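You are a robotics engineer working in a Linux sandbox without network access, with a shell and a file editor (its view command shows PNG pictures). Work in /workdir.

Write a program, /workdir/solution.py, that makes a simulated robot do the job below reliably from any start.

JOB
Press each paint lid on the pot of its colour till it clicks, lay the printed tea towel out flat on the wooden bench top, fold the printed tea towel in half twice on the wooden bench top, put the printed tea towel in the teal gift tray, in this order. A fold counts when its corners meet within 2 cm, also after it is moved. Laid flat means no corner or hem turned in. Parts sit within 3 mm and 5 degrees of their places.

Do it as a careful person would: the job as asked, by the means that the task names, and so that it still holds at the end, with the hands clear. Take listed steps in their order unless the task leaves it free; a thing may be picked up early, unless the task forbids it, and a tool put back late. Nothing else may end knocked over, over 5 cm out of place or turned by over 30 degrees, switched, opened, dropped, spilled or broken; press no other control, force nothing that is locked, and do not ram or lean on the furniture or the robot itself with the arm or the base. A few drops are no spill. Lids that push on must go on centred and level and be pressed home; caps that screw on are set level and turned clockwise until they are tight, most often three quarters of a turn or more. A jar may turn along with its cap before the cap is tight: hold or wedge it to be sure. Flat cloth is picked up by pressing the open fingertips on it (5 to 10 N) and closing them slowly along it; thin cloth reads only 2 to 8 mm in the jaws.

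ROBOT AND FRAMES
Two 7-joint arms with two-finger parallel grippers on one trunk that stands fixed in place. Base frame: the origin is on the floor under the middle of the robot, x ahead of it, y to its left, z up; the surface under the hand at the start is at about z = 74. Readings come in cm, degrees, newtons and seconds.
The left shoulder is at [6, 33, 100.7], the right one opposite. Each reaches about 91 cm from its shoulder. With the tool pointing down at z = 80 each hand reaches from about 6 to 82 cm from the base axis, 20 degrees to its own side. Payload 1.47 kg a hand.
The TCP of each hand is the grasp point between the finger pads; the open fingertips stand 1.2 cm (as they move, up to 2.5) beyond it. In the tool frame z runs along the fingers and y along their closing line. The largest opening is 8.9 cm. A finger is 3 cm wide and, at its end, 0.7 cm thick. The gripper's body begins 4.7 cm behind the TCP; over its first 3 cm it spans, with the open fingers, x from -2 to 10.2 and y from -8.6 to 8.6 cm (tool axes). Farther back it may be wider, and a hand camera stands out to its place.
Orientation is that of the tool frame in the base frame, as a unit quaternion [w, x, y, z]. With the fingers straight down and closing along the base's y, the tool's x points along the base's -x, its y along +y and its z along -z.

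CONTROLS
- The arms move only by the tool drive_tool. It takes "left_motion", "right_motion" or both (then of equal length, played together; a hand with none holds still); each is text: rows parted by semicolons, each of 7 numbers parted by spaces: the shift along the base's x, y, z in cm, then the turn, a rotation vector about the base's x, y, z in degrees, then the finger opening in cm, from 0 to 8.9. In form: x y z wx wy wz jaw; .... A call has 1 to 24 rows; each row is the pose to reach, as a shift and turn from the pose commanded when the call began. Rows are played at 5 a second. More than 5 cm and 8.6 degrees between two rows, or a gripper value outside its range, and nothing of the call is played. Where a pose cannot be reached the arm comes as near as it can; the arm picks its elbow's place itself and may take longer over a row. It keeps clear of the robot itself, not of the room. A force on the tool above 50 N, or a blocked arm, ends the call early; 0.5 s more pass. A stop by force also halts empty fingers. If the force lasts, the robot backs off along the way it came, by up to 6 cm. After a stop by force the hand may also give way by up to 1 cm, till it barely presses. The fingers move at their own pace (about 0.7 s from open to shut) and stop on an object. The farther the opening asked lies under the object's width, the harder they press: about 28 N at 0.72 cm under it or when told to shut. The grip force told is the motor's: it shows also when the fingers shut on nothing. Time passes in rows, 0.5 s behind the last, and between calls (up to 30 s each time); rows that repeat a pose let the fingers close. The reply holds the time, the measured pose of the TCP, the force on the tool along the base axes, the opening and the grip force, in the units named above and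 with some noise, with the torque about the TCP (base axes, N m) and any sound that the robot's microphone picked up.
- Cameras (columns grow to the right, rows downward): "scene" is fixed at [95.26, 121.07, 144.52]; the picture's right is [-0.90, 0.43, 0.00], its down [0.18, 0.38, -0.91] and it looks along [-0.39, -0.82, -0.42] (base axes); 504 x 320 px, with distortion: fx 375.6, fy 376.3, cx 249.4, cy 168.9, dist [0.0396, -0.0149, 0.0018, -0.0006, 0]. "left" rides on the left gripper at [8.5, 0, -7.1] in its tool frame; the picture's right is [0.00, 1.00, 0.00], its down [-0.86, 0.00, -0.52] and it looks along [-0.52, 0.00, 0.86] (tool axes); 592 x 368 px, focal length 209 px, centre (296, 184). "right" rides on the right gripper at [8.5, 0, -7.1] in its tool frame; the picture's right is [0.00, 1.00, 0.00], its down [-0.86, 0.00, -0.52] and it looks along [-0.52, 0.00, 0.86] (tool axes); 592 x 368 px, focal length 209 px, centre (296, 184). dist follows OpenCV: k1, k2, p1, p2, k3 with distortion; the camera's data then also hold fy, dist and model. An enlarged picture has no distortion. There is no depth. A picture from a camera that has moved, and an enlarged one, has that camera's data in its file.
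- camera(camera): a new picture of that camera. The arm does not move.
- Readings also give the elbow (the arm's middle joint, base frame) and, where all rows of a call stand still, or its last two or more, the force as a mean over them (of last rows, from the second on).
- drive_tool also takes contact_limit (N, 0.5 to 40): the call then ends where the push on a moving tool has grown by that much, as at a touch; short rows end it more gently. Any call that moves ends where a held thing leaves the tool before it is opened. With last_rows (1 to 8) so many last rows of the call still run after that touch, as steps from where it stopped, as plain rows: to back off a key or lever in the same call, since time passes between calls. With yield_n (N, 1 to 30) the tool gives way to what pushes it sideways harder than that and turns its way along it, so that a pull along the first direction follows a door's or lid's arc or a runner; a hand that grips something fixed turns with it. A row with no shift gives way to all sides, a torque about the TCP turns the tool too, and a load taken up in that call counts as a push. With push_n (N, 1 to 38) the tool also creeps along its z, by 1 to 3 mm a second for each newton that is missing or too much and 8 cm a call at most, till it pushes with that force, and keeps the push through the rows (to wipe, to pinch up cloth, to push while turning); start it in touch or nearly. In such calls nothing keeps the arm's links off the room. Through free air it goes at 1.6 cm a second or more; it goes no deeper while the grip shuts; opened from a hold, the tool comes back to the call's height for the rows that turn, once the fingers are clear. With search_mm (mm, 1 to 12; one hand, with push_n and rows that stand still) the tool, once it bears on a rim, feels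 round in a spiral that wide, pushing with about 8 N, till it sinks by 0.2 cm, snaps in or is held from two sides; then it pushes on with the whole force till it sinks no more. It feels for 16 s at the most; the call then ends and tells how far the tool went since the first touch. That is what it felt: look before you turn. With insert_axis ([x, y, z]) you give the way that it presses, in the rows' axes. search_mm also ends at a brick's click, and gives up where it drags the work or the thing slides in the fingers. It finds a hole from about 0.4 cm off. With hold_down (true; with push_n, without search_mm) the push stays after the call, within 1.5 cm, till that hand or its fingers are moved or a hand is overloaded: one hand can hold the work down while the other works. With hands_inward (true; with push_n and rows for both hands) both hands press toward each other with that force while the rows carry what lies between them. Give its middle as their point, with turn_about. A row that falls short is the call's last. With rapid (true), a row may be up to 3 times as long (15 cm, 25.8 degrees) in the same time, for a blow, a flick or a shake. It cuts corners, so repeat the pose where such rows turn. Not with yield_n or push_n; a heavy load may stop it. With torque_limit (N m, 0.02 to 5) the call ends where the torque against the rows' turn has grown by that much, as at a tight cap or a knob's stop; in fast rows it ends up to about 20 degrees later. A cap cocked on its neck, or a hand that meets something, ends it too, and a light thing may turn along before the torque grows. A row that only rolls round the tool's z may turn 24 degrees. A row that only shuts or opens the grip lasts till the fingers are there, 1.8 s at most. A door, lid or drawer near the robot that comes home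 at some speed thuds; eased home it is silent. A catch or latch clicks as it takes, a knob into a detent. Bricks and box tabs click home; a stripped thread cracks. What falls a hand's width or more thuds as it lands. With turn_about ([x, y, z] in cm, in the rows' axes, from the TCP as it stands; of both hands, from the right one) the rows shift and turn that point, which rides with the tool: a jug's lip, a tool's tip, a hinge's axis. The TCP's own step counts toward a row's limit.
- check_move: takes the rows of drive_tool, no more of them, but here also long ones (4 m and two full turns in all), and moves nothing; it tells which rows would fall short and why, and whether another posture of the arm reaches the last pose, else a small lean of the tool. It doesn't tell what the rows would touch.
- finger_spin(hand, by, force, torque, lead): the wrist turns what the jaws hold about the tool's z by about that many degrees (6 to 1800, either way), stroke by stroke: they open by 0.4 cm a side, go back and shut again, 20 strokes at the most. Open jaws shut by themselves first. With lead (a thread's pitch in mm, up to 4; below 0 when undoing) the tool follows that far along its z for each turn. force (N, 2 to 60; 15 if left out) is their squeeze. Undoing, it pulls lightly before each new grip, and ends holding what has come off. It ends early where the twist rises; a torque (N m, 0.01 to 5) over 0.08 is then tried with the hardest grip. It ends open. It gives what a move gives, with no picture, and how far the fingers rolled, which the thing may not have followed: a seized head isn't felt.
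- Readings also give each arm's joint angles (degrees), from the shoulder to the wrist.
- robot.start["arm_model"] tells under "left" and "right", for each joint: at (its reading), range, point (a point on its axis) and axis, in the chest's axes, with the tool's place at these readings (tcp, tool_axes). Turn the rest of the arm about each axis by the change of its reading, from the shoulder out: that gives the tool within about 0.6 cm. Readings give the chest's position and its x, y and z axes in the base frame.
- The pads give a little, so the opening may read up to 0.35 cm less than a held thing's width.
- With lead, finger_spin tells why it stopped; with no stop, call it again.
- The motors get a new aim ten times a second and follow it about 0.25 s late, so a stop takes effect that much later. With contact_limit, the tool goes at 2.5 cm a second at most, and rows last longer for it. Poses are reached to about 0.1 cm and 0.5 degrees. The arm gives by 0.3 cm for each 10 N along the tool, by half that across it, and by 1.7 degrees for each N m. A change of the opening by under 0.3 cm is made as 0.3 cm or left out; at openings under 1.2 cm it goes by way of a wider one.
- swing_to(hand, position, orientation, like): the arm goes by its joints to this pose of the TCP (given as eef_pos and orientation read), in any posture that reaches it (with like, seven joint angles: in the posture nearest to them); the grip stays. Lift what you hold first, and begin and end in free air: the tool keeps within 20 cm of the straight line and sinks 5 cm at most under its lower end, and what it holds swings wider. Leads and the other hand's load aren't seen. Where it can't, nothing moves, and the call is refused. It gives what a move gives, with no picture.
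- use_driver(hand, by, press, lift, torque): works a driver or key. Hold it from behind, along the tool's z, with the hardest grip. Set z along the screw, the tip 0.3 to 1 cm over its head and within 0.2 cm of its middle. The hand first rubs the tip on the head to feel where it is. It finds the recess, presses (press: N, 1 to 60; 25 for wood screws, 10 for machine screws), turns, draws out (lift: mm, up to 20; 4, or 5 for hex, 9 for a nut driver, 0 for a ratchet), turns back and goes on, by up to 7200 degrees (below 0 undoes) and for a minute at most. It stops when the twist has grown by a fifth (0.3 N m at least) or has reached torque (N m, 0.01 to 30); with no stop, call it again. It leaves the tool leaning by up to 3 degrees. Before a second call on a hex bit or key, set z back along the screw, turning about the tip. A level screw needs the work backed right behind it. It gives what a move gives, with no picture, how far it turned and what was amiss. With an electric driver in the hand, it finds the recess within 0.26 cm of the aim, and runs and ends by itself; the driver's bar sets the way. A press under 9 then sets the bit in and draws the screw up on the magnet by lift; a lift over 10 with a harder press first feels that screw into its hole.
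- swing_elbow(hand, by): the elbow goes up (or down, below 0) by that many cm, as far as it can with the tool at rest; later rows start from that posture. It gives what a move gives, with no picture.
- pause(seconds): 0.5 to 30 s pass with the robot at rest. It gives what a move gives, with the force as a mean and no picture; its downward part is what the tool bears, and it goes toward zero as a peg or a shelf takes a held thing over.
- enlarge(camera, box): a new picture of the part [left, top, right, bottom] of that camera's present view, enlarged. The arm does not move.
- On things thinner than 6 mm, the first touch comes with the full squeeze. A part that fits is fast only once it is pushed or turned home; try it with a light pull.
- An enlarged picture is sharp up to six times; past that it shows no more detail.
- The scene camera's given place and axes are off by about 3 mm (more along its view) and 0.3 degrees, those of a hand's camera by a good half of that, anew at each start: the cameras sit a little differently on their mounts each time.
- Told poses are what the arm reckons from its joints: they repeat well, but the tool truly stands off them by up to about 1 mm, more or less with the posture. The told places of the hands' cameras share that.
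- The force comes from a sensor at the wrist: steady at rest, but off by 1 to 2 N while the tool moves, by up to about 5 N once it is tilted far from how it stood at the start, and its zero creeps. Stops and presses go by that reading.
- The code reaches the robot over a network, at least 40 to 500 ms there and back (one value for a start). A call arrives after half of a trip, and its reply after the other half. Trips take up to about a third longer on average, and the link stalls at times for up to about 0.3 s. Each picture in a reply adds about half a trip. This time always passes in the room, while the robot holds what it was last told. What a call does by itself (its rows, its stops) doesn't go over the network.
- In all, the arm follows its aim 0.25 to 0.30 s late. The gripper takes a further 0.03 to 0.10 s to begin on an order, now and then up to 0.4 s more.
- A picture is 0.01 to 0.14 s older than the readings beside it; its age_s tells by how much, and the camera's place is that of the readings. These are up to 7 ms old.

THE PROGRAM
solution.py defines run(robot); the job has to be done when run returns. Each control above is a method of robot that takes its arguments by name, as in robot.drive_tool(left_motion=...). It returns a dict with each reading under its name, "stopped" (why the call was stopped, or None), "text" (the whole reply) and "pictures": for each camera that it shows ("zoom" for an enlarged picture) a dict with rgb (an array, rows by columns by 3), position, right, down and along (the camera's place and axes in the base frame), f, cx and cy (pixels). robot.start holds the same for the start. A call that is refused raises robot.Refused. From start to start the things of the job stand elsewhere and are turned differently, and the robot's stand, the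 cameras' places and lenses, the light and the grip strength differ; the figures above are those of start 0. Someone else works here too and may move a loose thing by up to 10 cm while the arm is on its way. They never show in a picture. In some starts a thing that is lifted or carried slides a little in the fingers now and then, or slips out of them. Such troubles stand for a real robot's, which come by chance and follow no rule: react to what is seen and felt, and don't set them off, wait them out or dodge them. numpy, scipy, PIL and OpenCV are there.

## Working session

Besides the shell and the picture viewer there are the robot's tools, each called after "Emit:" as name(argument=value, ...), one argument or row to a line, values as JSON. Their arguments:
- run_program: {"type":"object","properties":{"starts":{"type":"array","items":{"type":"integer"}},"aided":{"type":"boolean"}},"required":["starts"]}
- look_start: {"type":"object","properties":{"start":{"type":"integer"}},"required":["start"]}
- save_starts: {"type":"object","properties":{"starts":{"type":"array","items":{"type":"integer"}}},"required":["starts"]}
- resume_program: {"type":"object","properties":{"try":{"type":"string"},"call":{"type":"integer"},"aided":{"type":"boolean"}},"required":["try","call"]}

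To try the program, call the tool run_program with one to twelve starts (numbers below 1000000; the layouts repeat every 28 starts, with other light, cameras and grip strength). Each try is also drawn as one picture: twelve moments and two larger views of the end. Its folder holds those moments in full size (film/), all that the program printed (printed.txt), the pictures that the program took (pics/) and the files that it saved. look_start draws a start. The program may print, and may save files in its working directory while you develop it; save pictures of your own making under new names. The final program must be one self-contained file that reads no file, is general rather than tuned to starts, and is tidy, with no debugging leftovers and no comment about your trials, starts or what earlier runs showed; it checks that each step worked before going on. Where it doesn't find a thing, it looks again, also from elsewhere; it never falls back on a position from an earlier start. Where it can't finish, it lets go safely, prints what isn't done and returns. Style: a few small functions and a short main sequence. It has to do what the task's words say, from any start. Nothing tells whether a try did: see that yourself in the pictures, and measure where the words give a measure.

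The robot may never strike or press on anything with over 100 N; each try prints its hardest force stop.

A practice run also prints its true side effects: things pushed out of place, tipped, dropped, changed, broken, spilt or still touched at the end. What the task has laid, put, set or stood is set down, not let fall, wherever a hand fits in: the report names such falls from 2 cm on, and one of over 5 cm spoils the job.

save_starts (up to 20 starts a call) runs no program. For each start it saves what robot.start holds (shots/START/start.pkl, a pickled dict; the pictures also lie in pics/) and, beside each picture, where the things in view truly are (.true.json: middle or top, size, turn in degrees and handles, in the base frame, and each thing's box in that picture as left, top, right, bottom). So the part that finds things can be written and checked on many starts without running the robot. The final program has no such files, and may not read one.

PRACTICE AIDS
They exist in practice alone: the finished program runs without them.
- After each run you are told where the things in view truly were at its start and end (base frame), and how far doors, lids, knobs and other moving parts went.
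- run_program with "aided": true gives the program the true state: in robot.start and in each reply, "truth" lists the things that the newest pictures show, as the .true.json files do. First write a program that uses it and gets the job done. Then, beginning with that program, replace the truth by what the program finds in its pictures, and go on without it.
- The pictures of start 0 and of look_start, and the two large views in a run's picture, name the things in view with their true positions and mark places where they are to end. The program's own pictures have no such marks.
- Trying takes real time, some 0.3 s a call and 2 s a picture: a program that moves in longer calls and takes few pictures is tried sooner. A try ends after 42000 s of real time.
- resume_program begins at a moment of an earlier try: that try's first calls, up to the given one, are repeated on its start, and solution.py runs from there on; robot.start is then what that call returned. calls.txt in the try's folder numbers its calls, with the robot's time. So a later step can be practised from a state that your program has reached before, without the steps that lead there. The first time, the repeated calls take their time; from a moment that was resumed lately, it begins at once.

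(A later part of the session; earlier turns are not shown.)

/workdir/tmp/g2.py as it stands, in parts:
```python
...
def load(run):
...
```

```bash
cd /workdir; grep -n -E "snap|pop|SET|INHAND|RIMFIT|LIDFIT" runs/055_start601/log.txt | cut -c1-230 | head -40
```

```text
13:LIDFIT red [44.64, -54.79, 74.5, 1.48, 2.27] 0.7599999904632568 {'name': 'red paint lid', 'centre': [44.7, -54.8, 74.6], 'size': [4.1, 4.1, 1.2], 'yaw': -45.0, 'tilt': 0, 'foot_top_z': [74.0, 75.2]}
21:RIMFIT red [52.46, -33.36, 77.92, 0.0, 0.0] 0.7699999809265137 red
22:INHAND red [-0.3, 0.11, 0.07, -0.59, -0.24] 0.7400000095367432 {'name': 'red paint lid', 'centre': [52.3, -33.7, 85.6], 'size': [4.1, 4.1, 1.2], 'yaw': -43.0, 'tilt': 0, 'foot_top_z': [85.0, 86.3]}
29:SET [-0.04, 0.04, 0.46, 0.11, 0.12, -0.11]
30:#24 [51] t=46.4  r n=2 [52.78, -33.34, 77.56, 181.95, -0.23, -0.12] F[0.8, 0.6, -0.9] w3.96 j7=21 | {'push_n': 6, 'search_mm': 2.5} stopped in row 2 (right hand): it sank and bears again, or is held from two sides; the commande
47:LIDFIT red [52.65, -33.27, 77.98, -1.58, -0.18] 0.6299999952316284 {'name': 'red paint lid', 'centre': [52.7, -33.3, 78.0], 'size': [4.1, 4.1, 1.2], 'yaw': -43.0, 'tilt': 0, 'foot_top_z': [77.4, 78.6]}
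55:RIMFIT red [52.26, -33.46, 78.22, 0.0, 0.0] 0.07999999821186066 orange
61:RIMFIT red [52.07, -33.49, 78.29, 0.0, 0.0] 0.07000000029802322 orange
62:SETBACK red the pot is not to be seen
69:LIDFIT red [41.66, 3.11, 77.84, -1.25, -9.75] 0.6600000262260437 {'name': 'red paint lid', 'centre': [41.8, 3.1, 78.0], 'size': [4.1, 4.1, 1.2], 'yaw': -102.0, 'tilt': 0, 'foot_top_z': [77.4, 78.6]}
77:RIMFIT red [52.05, -32.89, 78.21, 0.0, 0.0] 0.05999999865889549 orange
83:RIMFIT red [51.95, -33.22, 78.2, 0.0, 0.0] 0.05999999865889549 orange
84:SETBACK red the pot is not to be seen
91:LIDFIT red [41.97, 2.99, 77.75, -0.25, 8.97] 0.6800000071525574 {'name': 'red paint lid', 'centre': [41.9, 3.0, 78.0], 'size': [4.1, 4.1, 1.2], 'yaw': 166.0, 'tilt': 0, 'foot_top_z': [77.4, 78.6]}
99:RIMFIT red [52.57, -32.61, 78.28, 0.0, 0.0] 0.03999999910593033 orange
105:RIMFIT red [52.44, -32.18, 78.22, 0.0, 0.0] 0.07999999821186066 orange
106:SETBACK red the pot is not to be seen
113:LIDFIT red [41.78, 2.97, 77.87, -1.16, -1.15] 0.6200000047683716 {'name': 'red paint lid', 'centre': [41.9, 2.9, 78.0], 'size': [4.1, 4.1, 1.2], 'yaw': 80.0, 'tilt': 0, 'foot_top_z': [77.4, 78.6]}
121:RIMFIT red [52.72, -35.14, 78.19, 0.0, 0.0] 0.07000000029802322 orange
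127:RIMFIT red [53.15, -33.29, 78.2, 0.0, 0.0] 0.019999999552965164 orange
128:SETBACK red the pot is not to be seen
135:LIDFIT red [41.8, 3.1, 77.83, -0.63, 1.48] 0.6299999952316284 {'name': 'red paint lid', 'centre': [41.8, 3.0, 78.0], 'size': [4.1, 4.1, 1.2], 'yaw': 15.0, 'tilt': 0, 'foot_top_z': [77.4, 78.6]}
143:RIMFIT red [53.08, -32.86, 78.19, 0.0, 0.0] 0.019999999552965164 orange
149:RIMFIT red [52.79, -34.47, 78.14, 0.0, 0.0] 0.07000000029802322 orange
150:SETBACK red the pot is not to be seen
157:LIDFIT red [41.62, 2.97, 77.86, -1.01, -1.3] 0.6100000143051147 {'name': 'red paint lid', 'centre': [41.7, 2.9, 78.0], 'size': [4.1, 4.1, 1.2], 'yaw': 15.0, 'tilt': 0, 'foot_top_z': [77.4, 78.6]}
165:RIMFIT red [52.15, -34.22, 78.32, 0.0, 0.0] 0.10000000149011612 orange
171:RIMFIT red [51.92, -34.42, 78.24, 0.0, 0.0] 0.10000000149011612 orange
172:SETBACK red the pot is not to be seen
179:LIDFIT red [41.7, 3.14, 77.9, -1.64, -0.32] 0.6200000047683716 {'name': 'red paint lid', 'centre': [41.7, 3.1, 78.0], 'size': [4.1, 4.1, 1.2], 'yaw': -55.0, 'tilt': 0, 'foot_top_z': [77.4, 78.6]}
187:RIMFIT red [53.3, -32.93, 78.18, 0.0, 0.0] 0.019999999552965164 orange
193:RIMFIT red [53.37, -33.23, 78.18, 0.0, 0.0] 0.019999999552965164 orange
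194:SETBACK red the pot is not to be seen
201:LIDFIT red [41.77, 3.07, 77.79, -2.24, -10.32] 0.6399999856948853 {'name': 'red paint lid', 'centre': [41.9, 3.1, 78.0], 'size': [4.1, 4.1, 1.2], 'yaw': 15.0, 'tilt': 0, 'foot_top_z': [77.4, 78.6]}
209:RIMFIT red [52.14, -33.67, 78.25, 0.0, 0.0] 0.05999999865889549 orange
215:RIMFIT red [52.2, -33.14, 78.1, 0.0, 0.0] 0.05999999865889549 orange
216:SETBACK red the pot is not to be seen
223:LIDFIT red [41.88, 2.94, 77.76, -2.06, 10.64] 0.6800000071525574 {'name': 'red paint lid', 'centre': [41.8, 3.0, 78.0], 'size': [4.1, 4.1, 1.2], 'yaw': -62.0, 'tilt': 0, 'foot_top_z': [77.4, 78.6]}
231:RIMFIT red [52.33, -33.18, 78.16, 0.0, 0.0] 0.029999999329447746 orange
237:RIMFIT red [52.43, -33.53, 78.2, 0.0, 0.0] 0.019999999552965164 orange
```

```bash
cd /workdir; sed -n 23,54p runs/055_start601/log.txt | cut -c1-420; echo; grep -h "search_mm" runs/05[345]_start*/log.txt | sed 's/.*stopped in row/row/' | cut -c1-60 | sort | uniq -c; grep -h "search_mm" runs/05[345]_start*/log.txt | grep -c heard
```

```text
#18 [33] t=34.3  r n=4 [52.75, -33.39, 78.69, 181.95, 0.12, -0.11] F[-0.4, 0.0, 0.1] w3.96 j7=19 |   
#19 [35] t=35.3  r n=1 [52.81, -33.48, 78.82, 181.95, 0.12, -0.11] F[-0.2, 0.1, 0.0] w3.96 j7=19 |   
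#20 [36] t=36.3  r n=1 [52.81, -33.49, 78.74, 181.38, -0.12, 0.23] F[0.3, -0.2, 0.5] w3.96 j7=19 |   
#21 [37] t=37.3  r n=1 [52.69, -33.49, 78.76, 181.95, 0.23, -0.23] F[-0.1, 0.1, 0.2] w3.96 j7=19 |   
#22 [39] t=38.4  r n=1 [52.8, -33.49, 78.71, 181.83, -0.23, 0.34] F[-0.3, -0.1, 0.2] w3.96 j7=18 |   
#23 [42] t=40.8  r n=10 [52.71, -33.43, 78.21, 181.95, 0.12, -0.11] F[-0.2, -0.1, 0.2] w3.96 j7=19 | {'contact_limit': 3} stopped in row 8 (right hand): the force on the tool changed by as much as was asked; the commanded pose now lies on the row's line, as far along as the tool go 
SET [-0.04, 0.04, 0.46, 0.11, 0.12, -0.11]
#24 [51] t=46.4  r n=2 [52.78, -33.34, 77.56, 181.95, -0.23, -0.12] F[0.8, 0.6, -0.9] w3.96 j7=21 | {'push_n': 6, 'search_mm': 2.5} stopped in row 2 (right hand): it sank and bears again, or is held from two sides; the commanded pose is now the measured one ['the right tool went since the first touch: [0.08, 0.09, -0.61]', 'heard: snap']
SEATED True [0.02, 0.14, -0.19, 0.11, -0.23, -0.12]
#25 [53] t=47.7  r n=1 [52.7, -33.37, 77.67, 181.95, -0.68, -0.58] F[0.1, -0.2, 0.2] w4.68 j7=21 |   
#26 [53] t=48.9  r n=2 [52.75, -33.37, 80.1, 181.83, -0.56, -0.58] F[0.1, -0.4, 0.3] w4.68 j7=18 |   
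#27 [55] t=50.4  r n=1 [52.75, -33.35, 80.12, 181.83, -0.68, -0.58] F[0.0, -0.3, 0.1] w0.00 j7=18 |   
#28 [55] t=51.4  r n=1 [51.85, -33.41, 80.36, 181.83, 0.23, 0.12] F[-0.1, 0.0, 0.1] w0.00 j7=17 |   
#29 [58] t=54.3  r n=9 [51.82, -33.4, 78.59, 181.83, 0.11, 0.12] F[0.1, -0.3, 0.9] w0.00 j7=19 | {'contact_limit': 4} stopped in row 9 (right hand): the force on the tool changed by as much as was asked; the commanded pose now lies on the row's line, as far along as the tool go 
#30 [59] t=55.3  r n=1 [51.82, -33.4, 78.57, 181.83, 0.11, 0.12] F[-2.9, -0.6, 7.5] w0.00 j7=19 |   
#31 [60] t=56.4  r n=1 [51.83, -33.4, 78.55, 181.83, 0.23, 0.0] F[-4.7, -0.2, 14.4] w0.00 j7=19 |   
#32 [62] t=57.4  r n=1 [51.83, -33.4, 78.54, 181.95, 0.46, 0.01] F[-5.2, -0.7, 20.3] w0.00 j7=20 |   
#33 [63] t=58.5  r n=1 [51.83, -33.39, 78.54, 181.95, 0.46, -0.11] F[-5.3, -1.2, 26.0] w0.00 j7=20 |   
#34 [64] t=59.5  r n=1 [51.82, -33.39, 78.52, 181.95, 0.57, -0.1] F[-7.5, -1.0, 33.5] w0.00 j7=20 |   
#35 [66] t=60.6  r n=1 [51.83, -33.4, 78.52, 181.95, 0.69, -0.22] F[-6.8, -1.4, 36.9] w0.00 j7=20 |   
#36 [67] t=61.6  r n=1 [51.83, -33.4, 78.51, 181.95, 1.03, -0.21] F[-5.5, -1.0, 42.1] w0.00 j7=20 |   
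#37 [68] t=63.1  r n=3 [50.98, -33.53, 80.44, 181.83, 0.23, 0.12] F[0.1, 0.0, 0.1] w0.00 j7=16 |   
#38 [69] t=64.3  r n=2 [52.53, -33.31, 85.77, 180.0, 0.11, 0.23] F[0.1, 0.0, 0.2] w5.40 j7=13 |   
#39 [70] PIC 5 right [176, 115, 416, 264] [[66.8, 48.2, 74.1], [59.8, 46.1, 74.1], [64.6, 43.0, 74.8], [65.5, 47.3, 75.3]] 0.21 80.3
LIDFIT red [52.65, -33.27, 77.98, -1.58, -0.18] 0.6299999952316284 {'name': 'red paint lid', 'centre': [52.7, -33.3, 78.0], 'size': [4.1, 4.1, 1.2], 'yaw': -43.0, 'tilt': 0, 'foot_top_z': [77.4, 78.6]}
#40 [72] t=67.2  r n=7 [52.64, -33.32, 82.92, 230.31, -0.1, -0.05] F[-0.2, 0.0, 0.4] w5.40 j7=-26 |   
#41 [74] t=70.7  r n=13 [52.65, -33.18, 77.14, 229.69, -0.1, -0.05] F[0.0, 0.0, 0.4] w5.40 j7=-19 | {'contact_limit': 3.5}  
#42 [75] t=71.7  r n=1 [52.62, -33.2, 77.58, 229.69, -0.1, -0.05] F[0.0, 0.0, 0.1] w5.40 j7=-20 |   
#43 [77] t=73.7  r n=1 [52.64, -33.23, 77.58, 229.69, 0.05, -0.1] F[-0.1, -0.1, 0.4] w4.04 j7=-20 |   
#44 [79] t=74.9  r n=2 [52.61, -33.24, 80.68, 230.05, -0.2, 0.16] F[0.1, 0.0, -3.6] w4.04 j7=-24 |   
#45 [82] t=77.2  r n=7 [52.42, -33.33, 85.21, 180.11, 0.11, -0.11] F[-0.3, -0.1, -4.1] w4.04 j7=14 |   
#46 [83] PIC 6 right [176, 115, 416, 264] [[66.8, 48.2, 74.1], [59.8, 46.1, 74.1], [64.6, 43.0, 74.8], [65.5, 47.3, 75.3]] 0.21 80.3

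      1 #106 [274] t=235.4  r n=2 [52.4, -64.31, 78.51, 178.62, -0.0
      1 #107 [250] t=236.8  r n=2 [57.76, -53.56, 78.88, 179.43, 0.3
      1 #110 [218] t=193.8  r n=2 [62.26, -69.36, 78.74, 178.97, 0.2
      1 #112 [274] t=219.8  r n=2 [61.67, -27.9, 77.69, 175.76, 0.92
      1 #123 [239] t=223.6  r n=2 [57.96, -48.93, 78.49, 179.2, 0.34
      1 #123 [247] t=226.5  r n=2 [57.42, -33.57, 78.1, 180.23, 0.46
      1 #123 [350] t=297.1  r n=2 [51.86, -58.08, 78.12, 180.34, 0.5
      1 #125 [277] t=240.6  r n=2 [68.12, -38.59, 78.49, 177.71, 0.2
      1 #126 [220] t=199.9  r n=2 [62.38, -33.43, 78.48, 178.51, 0.1
      1 #126 [275] t=237.2  r n=2 [57.3, -49.16, 77.55, 179.77, 0.8,
      1 #132 [288] t=254.1  r n=2 [57.62, -53.25, 77.7, 179.54, 0.12
      1 #133 [333] t=307.7  r n=2 [52.1, -43.81, 78.17, 181.15, 0.35
      1 #134 [315] t=294.2  r n=2 [57.64, -53.65, 78.56, 179.2, 0.23
      1 #136 [260] t=219.1  r n=2 [67.62, -33.23, 77.63, 179.66, 0.8
      1 #136 [285] t=257.9  r n=2 [63.07, -64.1, 78.9, 178.74, 0.46,
      1 #137 [327] t=259.9  r n=2 [57.3, -53.55, 77.78, 181.03, 0.34
      1 #141 [247] t=232.1  r n=2 [63.05, -33.69, 78.54, 178.85, -0.
      1 #147 [289] t=268.7  r n=2 [68.08, -59.01, 78.97, 178.97, 0.3
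      1 #158 [292] t=255.5  r n=2 [62.94, -33.58, 78.45, 178.97, 0.3
      1 #162 [362] t=296.0  r n=2 [63.16, -53.34, 78.74, 178.51, 0.3
      1 #163 [332] t=271.6  r n=2 [67.44, -44.05, 77.7, 179.31, 0.34
      1 #167 [370] t=336.5  r n=2 [62.99, -64.03, 78.97, 178.4, 0.68
      1 #17 [64] t=48.3  r n=2 [57.25, -28.27, 77.86, 178.17, 1.14, 
      1 #176 [373] t=335.8  r n=2 [57.4, -43.41, 77.66, 179.2, 0.46,
      1 #179 [386] t=319.6  r n=2 [63.16, -38.56, 77.73, 180.57, 0.1
      1 #179 [408] t=367.1  r n=2 [68.07, -63.14, 78.23, 180.11, 0.1
      1 #18 [55] t=46.9  r n=2 [62.34, -33.45, 77.97, 180.34, -0.0, 
      1 #18 [59] t=48.4  r n=2 [62.3, -33.27, 77.72, 178.85, 0.46, 0
      1 #185 [350] t=327.8  r n=2 [63.34, -33.31, 78.03, 178.17, 0.3
      1 #186 [354] t=308.9  r n=2 [62.47, -33.56, 78.7, 178.85, 0.35
      1 #187 [459] t=412.0  r n=2 [57.5, -33.07, 78.2, 179.2, 0.69, 
      1 #20 [66] t=50.5  r n=2 [62.42, -53.0, 77.88, 179.66, 0.46, -
      1 #205 [479] t=421.7  r n=2 [67.91, -57.29, 78.03, 179.66, -0.
      1 #212 [529] t=470.9  r n=2 [57.19, -43.79, 78.23, 178.28, -0.
      1 #22 [72] t=63.6  r n=2 [52.38, -53.14, 78.18, 179.54, 0.34, 
      1 #222 [437] t=401.7  r n=2 [62.78, -33.11, 77.68, 179.2, 0.34
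      1 #234 [551] t=477.9  r n=2 [68.49, -67.69, 78.31, 180.46, -0.
      1 #245 [540] t=437.4  r n=2 [62.46, -58.28, 78.17, 181.03, -1.
      1 #247 [567] t=501.8  r n=2 [62.55, -58.49, 77.9, 177.94, 0.57
      1 #254 [511] t=457.4  r n=2 [62.44, -33.41, 77.54, 180.34, 0.2
      1 #256 [432] t=424.1  r n=2 [67.99, -39.38, 78.43, 178.85, 0.2
      1 #261 [441] t=497.6  r n=2 [52.98, -47.71, 78.19, 178.17, -0.
      1 #276 [633] t=510.7  r n=2 [61.98, -58.59, 78.13, 178.97, 0.4
      1 #284 [670] t=581.2  r n=2 [63.38, -68.82, 78.13, 179.08, 0.1
      1 #285 [597] t=537.5  r n=2 [62.77, -33.33, 78.71, 178.97, 0.5
      1 #290 [566] t=517.7  r n=2 [67.69, -43.25, 77.88, 180.92, -0.
      1 #312 [678] t=615.5  r n=2 [62.67, -64.31, 77.97, 180.8, 0.23
      1 #313 [566] t=596.2  r n=2 [58.31, -47.26, 78.17, 177.82, -0.
      1 #314 [508] t=581.5  r n=2 [62.74, -43.82, 77.87, 178.74, 0.6
      1 #32 [104] t=88.2  r n=2 [52.31, -53.27, 77.82, 180.57, 0.69,
      1 #328 [589] t=611.8  r n=2 [61.62, -42.58, 77.51, 177.82, 0.3
      1 #334 [554] t=611.8  r n=2 [68.05, -43.19, 77.77, 178.97, 0.4
      1 #341 [648] t=656.7  r n=2 [58.26, -52.36, 77.74, 179.77, 0.6
      1 #371 [622] t=696.9  r n=2 [68.41, -38.74, 78.84, 179.77, 0.5
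      1 #383 [827] t=793.6  r n=2 [57.65, -52.68, 77.89, 178.05, 0.7
      1 #387 [775] t=686.6  r n=2 [62.0, -33.37, 77.6, 179.77, 0.23,
      1 #397 [702] t=701.0  r n=2 [67.61, -33.6, 77.7, 178.97, 0.46,
      1 #399 [708] t=770.0  r n=2 [67.74, -38.14, 78.02, 179.2, 0.69
      1 #40 [128] t=99.2  r n=2 [56.91, -33.62, 77.84, 178.62, 0.34,
      1 #42 [120] t=110.3  r n=2 [52.52, -33.45, 78.14, 179.08, 0.34
      1 #431 [752] t=809.0  r n=2 [68.06, -54.09, 78.19, 179.54, 0.3
      1 #446 [894] t=784.2  r n=2 [61.6, -38.32, 77.82, 184.01, 0.32
      1 #46 [110] t=97.3  r n=2 [57.61, -38.47, 78.12, 179.08, 0.46,
      1 #47 [116] t=117.0  r n=2 [57.46, -53.54, 78.84, 179.43, 0.34
      1 #473 [835] t=833.8  r n=2 [68.3, -44.72, 78.23, 178.28, 0.34
      1 #499 [1005] t=972.9  r n=2 [48.03, -5.36, 77.45, 218.07, 0.2
      1 #503 [925] t=908.7  r n=2 [69.04, -44.04, 78.12, 178.85, 0.3
      1 #65 [161] t=148.0  r n=2 [62.32, -64.12, 78.23, 180.46, 0.46
      1 #67 [148] t=121.2  r n=2 [52.39, -53.79, 77.67, 179.08, 0.11
      1 #68 [147] t=126.6  r n=2 [57.46, -63.69, 77.79, 180.34, 0.46
      1 #68 [187] t=163.0  r n=2 [52.08, -58.78, 77.42, 179.43, 0.34
      1 #74 [177] t=141.5  r n=2 [57.32, -58.46, 78.05, 182.29, 0.58
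      1 #76 [156] t=138.9  r n=2 [62.57, -64.17, 78.21, 178.62, 0.92
      1 #78 [185] t=179.0  r n=2 [57.27, -53.48, 78.82, 179.31, 0.11
      1 #90 [216] t=172.8  r n=2 [57.45, -48.12, 77.84, 178.62, -0.4
      1 #93 [225] t=197.5  r n=2 [52.39, -44.09, 78.91, 179.89, 0.46
      1 #96 [252] t=218.8  r n=2 [52.17, -58.63, 78.88, 178.97, 0.23
     25 row 2 (right hand): it sank and bears again, or is held from
1
```

```bash
cd /workdir; cat tmp/l1.py; python tmp/l1.py 055 2>/dev/null | cut -c1-900 | grep -E "613|608|600" ; cat src/lidsee.py
```

```text
import re,sys,glob,ast
for d in sorted(glob.glob('/workdir/runs/%s_start*'%sys.argv[1])):
    o=[]; fl=None
    for l in open(d+'/log.txt'):
        if l.startswith('FORCED'): o.append(l.split()[1])
        if l.startswith('FISHED'): o.append('F'+l.split()[1])
        if l.startswith('LIDS'): o.append(l.strip())
        if 'Error' in l: o.append(l.strip()[:40])
        if l.startswith('SETBACK'): o.append('!'+l.split()[-1][:4]+l.split()[-2][:3])
        if l.startswith('INHAND'): o.append(l.split()[1][:2])
        if l.startswith('SET '): o.append('%.2f'%ast.literal_eval(l[4:])[2])
        if l.startswith('SEATED'): o.append('>%.2f%s'%(ast.literal_eval(l[l.index('['):])[2],'' if 'True' in l else 'X'))
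        if 'search_mm' in l: o.append('s(%s)'%('sank' if 'sank' in l else 'drag' if 'drag' in l or 'slid' in l else 'no'))
        if "'contact_limit': 4}" in l: o.append('P%.2f'%(float(re.findall(r'\[([-\d., ]+)\]',l)[1].split(',')[2])-78))
        if 'passed its limit' in l: o.append('FORCE')
        if 'left the tool' in l: o.append('SLIP')
    print(d[-3:],' '.join(o))
600 re FLIP re 0.80 s(no) >0.77X P1.34 re 0.51 s(sank) >0.07 P0.71 ye 0.04 >0.04 P0.71 gr 0.46 s(no) >0.02 P0.72 or 0.03 >0.03 P0.72 bl 0.41 s(no) >-0.03 P0.71 FORCE bl 0.52 s(no) >0.08 P0.70 LIDS set() 544.95
608 re -0.04 >-0.04 P0.75 ye 0.05 >0.05 P0.73 gr !fingthe gr 0.32 >0.32 P0.74 or !fingthe or DROP !dropfor SLIP F0.0 F0.0 F0.0 SLIP F0.0 !lidthe !wasit SLIP F0.0 F0.0 F0.0 SLIP F0.0 !wasit !lidthe SLIP F0.0 F0.0 F0.0 SLIP F0.0 !lidthe !wasit F0.0 F0.0 F0.0 !lidthe !lidthe F0.0 F0.0 SLIP F0.0 F0.0 !lidthe !wasit F0.0 F0.0 F0.0 F0.0 bl 0.39 s(no) >-0.09 P0.74 bl 0.72 s(sank) >-0.04 P0.72 LIDS {'orange'} 678.79
613 ye 0.07 >0.07 P0.73 re 0.12 >0.12 P0.72 gr 0.05 >0.05 P0.72 or DROP !dropfor !wasit F0.0 SLIP F0.0 F0.0 F1.2 or 0.21 >0.21 P1.38 SLIP !wasit F0.0 F0.0 F0.0 F0.0 or !fingthe or !fingthe or !fingthe or 0.84 s(no) >0.85X !lidthe or 0.32 >0.32 P1.39 SLIP !lidthe or 0.30 >0.30 P1.39 SLIP bl 0.53 s(no) >-0.01 P0.72 !lidthe !wasit F0.0 F0.0 F0.0 F0.0 bl 0.88 s(no) >0.86X bl 0.97 s(no) >0.95X !lidthe !lidthe F0.0 F0.0 F0.0 F0.0 !lidthe !lidthe F0.0 F0.0 F0.0 F0.0 bl !fingthe bl !fingthe !lidthe !lidthe F0.0 F0.0 F0.0 F0.0 LIDS {'black', 'orange'} 1170.33


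LID_RADIUS, LID_HEIGHT = 1.97, 1.2
RIM_INNER, RIM_OUTER, POT_TOP = 1.45, 1.71, TOP + 4.2
HUES = {"red": -1, "orange": 22, "yellow": 45, "green": 130, "blue": 224}
COLOURS = (*HUES, "black")
PAINT_AREA = (15, -100), (90, 15)


def hue_and_saturation(rgb):
    hsv = cv2.cvtColor(np.float32(rgb).reshape(-1, 1, 3) / 255, cv2.COLOR_RGB2HSV).reshape(np.shape(rgb))
    return hsv[..., 0], hsv[..., 1]


def colour_at(plan, i):
    """Names a round patch by its least glaring part."""
    rgb = plan.rgb[norm(plan.xy - plan.xy[i]) < 1.1]
    hue, saturation = hue_and_saturation(rgb[rgb.min(1) <= np.percentile(rgb.min(1), 35)].mean(0))
    name = min(HUES, key=lambda n: abs(nearest_turn(hue - HUES[n], 0)))
    return name if saturation > (0.16 if name == "green" else 0.27) else "black"


def spot_pots(pic):
    """Open pots by colour: white rings, darker inside and outside."""
    plan = Plan(pic, POT_TOP, *PAINT_AREA, 0.15)
    white = np.log(cv2.GaussianBlur(plan.rgb.min(2), (0, 0), 0.7) + 20)
    inside, rim, outside = (plan.around(white, r) for r in (1.1, 1.6, 2.3))
    score = np.sort(np.sqrt(np.clip(rim - inside, 0, 0.5) * np.clip(rim - outside, 0, 0.5)), 0)[:10].mean(0)
    return {colour_at(plan, i): plan.xy[i] for i in plan.peaks(score, 0.23, 2)}


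def spot_lids(pic):
    """Lids by colour: plain discs that stand out from wood."""
    plan = Plan(pic, TOP + LID_HEIGHT, *PAINT_AREA, 0.25)
    rgb = cv2.GaussianBlur(plan.rgb, (0, 0), 0.8)
    colour = lab(rgb) * np.float32([0.6, 1, 1])
    inside = plan.around(colour, 1.45)
    contrast = np.sort(norm(inside - plan.around(colour, 3.0)), 0)[1:5].mean(0)
    hue, saturation = hue_and_saturation(rgb)
    on_wood = plan.around(np.float32((hue < 50) & (saturation > 0.15)), 3.5).mean(0) > 0.35
    score = contrast / (norm(inside - colour).mean(0) + 4) * on_wood * ndi.binary_erosion(plan.seen, iterations=8)
    return {colour_at(plan, i): vec(*plan.xy[i], TOP + LID_HEIGHT) for i in plan.peaks(score, 1.8, 2)}


def round_edge(pic, image, discs, radius, near, far, step):
    """Outward steps of the image along each disc's outline, which lies at height near on the camera's side and far on the other.

    A disc is x, y, z and the lean of its axis as in a pose."""
    axes = Rot.from_rotvec(np.c_[discs[:, 4], -discs[:, 3], 0 * discs[:, 3]], degrees=True).as_matrix()
    out = np.einsum("nij,jk->nki", axes[..., :2], toward(np.arange(0, 360, 7.5)))
    facing = np.einsum("nki,ni->nk", out, pic["position"] - discs[:, :3]) > radius
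    middle = discs[:, None, :3] + np.where(facing, near, far)[..., None] * axes[:, None, :, 2]
    px = project(pic, middle + radius * out)
    way = px - project(pic, middle)
    way *= step / norm(way)[..., None]
    return sample(image, px + way) - sample(image, px - way)


def fit_disc(pic, image, rate, guess, spread):
    """Coarse to fine, from several tilts; returns the disc and how well its outline shows."""
    spread, scale = vec(*spread), pic["f"] / norm(guess[:3] - pic["position"])
    pitch = vec(0, 0, 0, *unit(pic["along"][:2])) * spread
    fits = []
    for disc in np.unique([guess - 1.5 * pitch, guess, guess + 1.5 * pitch], axis=0):
        for blur, shift, lean in ((0.2, 1, 0.2), (0.07, 0.35, 0.6), (0.035, 0.15, 0.3)):
            soft, step = cv2.GaussianBlur(image, (0, 0), blur * scale), 1.2 * blur * scale
            disc = maximise(lambda d: rate(soft, d, step) - 0.002 * norm((d - guess) / (spread + 1e-6)) ** 2, disc, spread * [shift, shift, shift, lean, lean], 9, 160)
        fits.append((disc, rate(soft, disc[None], step)[0]))
    return max(fits, key=lambda fit: fit[1])


def fit_lid(pic, colour, guess, spread):
    def rate(image, discs, step):
        outline, face = (round_edge(pic, image, discs, LID_RADIUS, near, 0.56, step) for near in (-0.6, 0.56))
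        return (np.arcsinh(-outline[..., 0] / 0.08) + 0.1 * np.arcsinh(abs(face[..., 1]) / 0.03)).mean(1) / 3
    image = np.dstack([tint(pic["rgb"], colour), np.log(np.float32(pic["rgb"]).mean(2) + 10)])
    return fit_disc(pic, image, rate, guess, spread)


def tint(rgb, colour):
    """How strongly each pixel shows this colour, whatever the shading."""
    rgb = np.float32(rgb) + 10
    if colour == "black":
        return -0.7 * np.log(rgb[..., 0]) - abs(rgb[..., 0] - rgb[..., 2]) / 150
    return rgb @ np.float32(np.cos(np.radians(HUES[colour] - vec(0, 120, 240)))) / rgb.mean(-1)


def fit_rim(pic, xy):
    def rate(image, discs, step):
        inner, outer = (np.tanh(round_edge(pic, image, discs, r, 0, 0, step) / 50).mean(1) for r in (RIM_INNER, RIM_OUTER))
        return 0.25 * inner - 0.75 * outer
    return fit_disc(pic, np.float32(pic["rgb"].min(2)), rate, vec(*xy, POT_TOP, 0, 0), (0.6, 0.6, 0.2, 0, 0))
```

```bash
cd /workdir; grep -n "FISHED 1.2" runs/055_start613/log.txt; n=$(grep -n "FISHED 1.2" runs/055_start613/log.txt | cut -d: -f1); sed -n "$((n)),$((n+52))p" runs/055_start613/log.txt | sed -E "s/'name': '[a-z ]*', //; s/'size': [^]]*\], //; s/PIC ([0-9]+ [a-z]+).*/PIC \1/; s/the commanded pose.*//" | cut -c1-260
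```

```text
155:FISHED 1.2
FISHED 1.2
#128 [195] t=189.9  r n=9 [51.57, 1.61, 83.17, 180.0, -0.12, 25.18] F[0.2, -0.1, 0.1] w1.20 j7=12 |   
#129 [200] t=193.9  r n=21 [51.63, 1.6, 76.76, 180.0, 0.23, 24.96] F[-0.1, -0.6, 1.1] w1.20 j7=10 | {'contact_limit': 5} stopped in row 17 (right hand): the force on the tool changed by as much as was asked; 
#130 [202] t=196.3  r n=2 [51.63, 1.7, 76.74, 180.12, 0.09, 24.96] F[0.2, -0.2, 0.2] w5.40 j7=10 |   
#131 [203] t=197.4  r n=2 [51.57, 1.66, 84.75, 180.0, 0.23, 24.96] F[0.4, -0.7, 0.2] w5.40 j7=14 |   
#132 [204] t=198.4  r n=1 [51.58, 1.72, 88.04, 180.0, 0.23, 24.96] F[0.2, 0.1, 0.1] w5.40 j7=15 |   
#133 [206] t=201.1  r n=10 [45.01, -5.02, 107.97, 250.05, -0.09, -0.07] F[0.0, -0.3, 0.2] w5.40 j7=-34 |   
#134 [207] PIC 15 right
#135 [209] t=203.5  r n=6 [52.22, 1.01, 82.74, 260.18, 0.0, 0.0] F[0.4, 0.4, 0.2] w5.40 j7=-32 |   
#136 [209] PIC 16 right
LIDFIT orange [52.12, 0.97, 74.74, 1.61, -0.56] 0.7599999904632568 {'centre': [52.2, 1.0, 74.6], 'yaw': -110.0, 'tilt': 180, 'foot_top_z': [74.0, 75.2]}
#137 [212] t=206.7  r n=11 [52.21, 0.93, 79.71, 179.77, 0.11, -0.11] F[0.0, -0.1, 0.2] w5.40 j7=42 |   
#138 [215] t=210.2  r n=14 [52.07, 0.98, 73.89, 179.89, -0.34, 0.11] F[-0.1, 0.2, 0.2] w5.40 j7=44 | {'contact_limit': 3.5}  
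#139 [215] t=211.0  r n=1 [52.06, 1.0, 74.34, 179.89, -0.34, 0.11] F[0.0, -0.1, 0.1] w5.40 j7=44 |   
#140 [216] t=212.3  r n=1 [52.06, 1.0, 74.35, 179.89, -0.34, 0.11] F[0.0, 0.0, 0.2] w3.99 j7=44 |   
#141 [218] t=213.5  r n=3 [52.14, 0.95, 80.71, 179.89, -0.0, -0.23] F[-0.4, -0.1, 0.2] w3.99 j7=42 |   
#142 [221] t=216.2  r n=10 [68.11, -39.04, 85.24, 179.66, 0.23, 0.34] F[0.1, 0.5, 0.2] w3.99 j7=-3 |   
#143 [221] PIC 17 right
RIMFIT orange [68.07, -39.0, 78.04, 0.0, 0.0] 0.8299999833106995 orange
INHAND orange [-0.38, -0.13, -0.4, -8.08, -1.99] 0.6600000262260437 {'centre': [68.2, -39.1, 85.5], 'yaw': -110.0, 'tilt': 179, 'foot_top_z': [84.8, 86.1]}
#144 [224] t=218.0  r n=4 [68.39, -38.9, 79.29, 179.54, 0.11, -0.23] F[0.0, 0.0, 0.3] w3.99 j7=-2 |   
#145 [225] t=218.8  r n=1 [68.48, -38.93, 79.35, 179.54, -0.23, 0.0] F[-0.1, -0.1, 0.4] w3.99 j7=-2 |   
#146 [226] t=219.7  r n=1 [68.48, -38.78, 79.36, 179.54, -0.23, 0.0] F[0.0, -0.1, 0.3] w3.99 j7=-2 |   
#147 [227] t=220.6  r n=1 [68.39, -38.9, 79.29, 180.0, 0.23, 0.23] F[-0.1, -0.1, 0.0] w3.99 j7=-3 |   
#148 [228] t=221.4  r n=1 [68.48, -38.87, 79.33, 179.54, -0.0, -0.34] F[-0.2, -0.1, 0.2] w3.99 j7=-2 |   
#149 [230] t=224.1  r n=10 [68.53, -38.89, 78.55, 179.54, 0.23, 0.11] F[0.0, -0.5, 2.5] w3.99 j7=-2 | {'contact_limit': 3}  
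SET [0.08, -0.02, 0.21, -0.11, 0.23, 0.11]
SEATED True [0.08, -0.02, 0.21, -0.11, 0.23, 0.11]
#150 [232] t=225.1  r n=1 [68.49, -38.9, 78.39, 179.54, 0.23, 0.11] F[0.0, 0.1, 0.2] w4.72 j7=-2 |   
#151 [232] t=226.2  r n=2 [68.46, -38.9, 80.91, 179.54, 0.23, 0.11] F[0.2, -0.1, 0.2] w4.68 j7=-2 |   
#152 [233] t=227.4  r n=1 [68.47, -38.89, 80.91, 179.54, 0.23, 0.11] F[0.2, 0.0, 0.1] w0.00 j7=-2 |   
#153 [234] t=228.3  r n=1 [67.44, -39.02, 80.38, 179.54, 0.23, 0.11] F[0.1, 0.1, 0.2] w0.00 j7=-3 |   
#154 [236] t=230.3  r n=9 [67.48, -39.0, 79.38, 179.54, 0.23, 0.11] F[0.2, -0.2, 1.5] w0.00 j7=-3 | {'contact_limit': 4} stopped in row 7 (right hand): the force on the tool changed by as much as was asked; 
#155 [238] t=231.6  r n=3 [67.48, -38.97, 83.32, 179.54, 0.23, 0.11] F[0.3, -0.3, 0.3] w0.00 j7=-3 |   
#156 [238] t=232.6  r n=1 [68.07, -38.98, 86.39, 179.54, -0.34, -0.23] F[0.1, 0.1, 0.5] w5.35 j7=-3 |   
#157 [239] PIC 18 right
LIDFIT orange [68.51, -38.91, 78.02, 5.12, 6.96] 0.7099999785423279 {'centre': [68.7, -38.9, 78.8], 'yaw': -110.0, 'tilt': 180, 'foot_top_z': [78.2, 79.4]}
#158 [241] t=234.9  r n=6 [68.5, -38.94, 82.97, 220.13, -0.22, -0.08] F[0.7, 0.2, 0.5] w5.35 j7=-40 |   
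#159 [243] t=238.1  r n=13 [68.47, -38.9, 77.11, 219.52, -0.15, 0.43] F[0.1, 0.1, 0.4] w5.35 j7=-40 | {'contact_limit': 3.5}  
#160 [244] t=239.0  r n=1 [68.46, -38.91, 77.55, 219.52, -0.01, 0.36] F[0.1, 0.0, 0.0] w5.35 j7=-40 |   
#161 [245] t=240.4  r n=1 [68.46, -38.91, 77.56, 219.52, -0.01, 0.36] F[0.1, -0.1, 0.3] w4.03 j7=-40 |   
#162 [246] t=241.5  r n=2 [68.55, -38.9, 80.73, 219.99, 0.23, -0.28] F[0.0, -0.1, 0.0] w4.03 j7=-40 |   
#163 [247] t=242.5  r n=2 [68.48, -38.89, 88.72, 219.99, 0.08, -0.22] F[0.0, -0.1, -0.3] w4.03 j7=-41 |   
#164 [251] t=245.8  l n=13 [47.99, 9.31, 94.02, 179.68, -0.13, -89.84] F[0.0, -1.2, -0.6] w5.40 j7=-60 | r n=13 [48.01, -0.03, 94.1, 269.54, 0.72, 90.0] F[1.1, -0.2, -0.2] w4.03 j7=-151 |   
#165 [253] t=247.6  l n=6 [47.99, -0.75, 94.0, 180.0, 0.0, -90.16] F[0.0, -0.1, -0.4] w5.40 j7=-59 |   
#166 [255] t=248.8  l n=1 [48.07, -0.66, 94.0, 180.49, 0.26, -90.08] F[0.8, 1.0, -0.7] w0.00 j7=-59 |   
#167 [256] t=249.7  r n=1 [48.04, -0.05, 94.09, 269.89, 0.18, 89.89] F[0.7, -0.1, -0.3] w5.44 j7=-150 |  stopped in row 1 (left hand): the held thing left the tool; 
#168 [259] t=254.1  r n=19 [45.03, -50.02, 97.95, 179.89, -0.0, -0.11] F[0.1, -0.1, 0.0] w5.44 j7=-30 |   
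#169 [262] t=257.3  l n=12 [51.55, 1.7, 83.17, 180.11, 0.23, 0.0] F[-0.1, -0.5, -0.2] w0.00 j7=23 |   
#170 [266] t=262.2  l n=21 [51.57, 1.66, 74.06, 180.0, -0.34, 0.11] F[-0.1, -0.5, 0.0] w0.00 j7=20 | {'contact_limit': 5}  
#171 [267] t=263.6  l n=2 [51.58, 1.66, 74.08, 180.0, -0.34, 0.11] F[-0.3, -0.5, -0.1] w5.40 j7=20 |   
#172 [268] t=264.7  l n=2 [51.6, 1.69, 81.94, 180.0, -0.34, 0.11] F[-0.5, -0.5, -0.4] w5.40 j7=23 |   
#173 [271] t=267.7  l n=12 [48.04, 39.63, 116.1, 179.77, -0.0, -0.23] F[0.3, -0.9, 0.0] w5.40 j7=-2 |   
```

```bash
cd /workdir; for s in 608 613; do echo == $s; grep -n -E "heard|^INHAND" runs/055_start$s/log.txt | sed -E "s/.*(heard: [^']*).*/\1/; s/^([0-9]+):INHAND ([a-z]+).*/\2/" | tr '\n' ';' | cut -c1-700; echo; done; grep -h -o "heard: [^']*" runs/05[345]_start*/log.txt | sort | uniq -c; ls runs/055_start608 | head; python - <<'E'
import json,glob
for s in (608,613):
    fs=sorted(glob.glob('/workdir/runs/055_start%d/truth*.json'%s))
    last={}
    for f in fs:
        for t in json.load(open(f)):
            if 'paint lid' in t['name'] and t['centre'][2]>77.5 and t['centre'][2]<78.5:
                k=(t['centre'][2],tuple(t['foot_top_z']),t['tilt'])
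                if last.get(t['name'])!=k: print(s,f[-8:-5],t['name'],k)
                last[t['name']]=k
E
```

```text
== 608
red;heard: snap;yellow;heard: snap;green;green;heard: snap;orange;orange;heard: pop;heard: snap;blue;heard: snap;black;heard: pop;heard: snap;

== 613
yellow;heard: snap;red;heard: snap;green;heard: snap;orange;heard: pop;orange;heard: thud;orange;orange;orange;orange;orange;heard: thud;orange;heard: thud;blue;heard: snap;black;black;black;black;

      4 heard: pop
    205 heard: snap
      7 heard: thud
calls.txt
film
film.png
log.txt
pics
printed.txt
solution.py
truth000.json
truth001.json
truth002.json
608 004 red paint lid (78.0, (77.4, 78.6), 0)
608 006 yellow paint lid (78.0, (77.4, 78.6), 0)
608 010 green paint lid (78.0, (77.4, 78.6), 0)
608 014 orange paint lid (77.9, (75.7, 80.0), 133)
608 019 orange paint lid (77.9, (75.6, 80.2), 133)
608 024 orange paint lid (77.8, (75.6, 80.1), 135)
608 029 orange paint lid (77.7, (75.6, 79.8), 140)
608 032 orange paint lid (77.7, (75.6, 79.9), 139)
608 034 orange paint lid (77.7, (75.6, 79.7), 142)
608 036 orange paint lid (77.7, (75.6, 79.8), 141)
608 039 orange paint lid (77.7, (75.6, 79.7), 143)
608 041 blue paint lid (78.0, (77.4, 78.6), 0)
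608 041 orange paint lid (77.8, (75.5, 80.0), 137)
608 043 yellow paint lid (78.1, (77.5, 78.7), 0)
608 043 black paint lid (78.0, (77.4, 78.6), 0)
613 004 yellow paint lid (78.0, (77.4, 78.6), 0)
613 006 red paint lid (78.0, (77.4, 78.6), 0)
613 008 green paint lid (78.0, (77.4, 78.6), 0)
613 010 orange paint lid (78.1, (75.2, 81.0), 70)
613 015 red paint lid (78.1, (77.5, 78.7), 0)
613 044 blue paint lid (78.0, (77.4, 78.6), 0)
```

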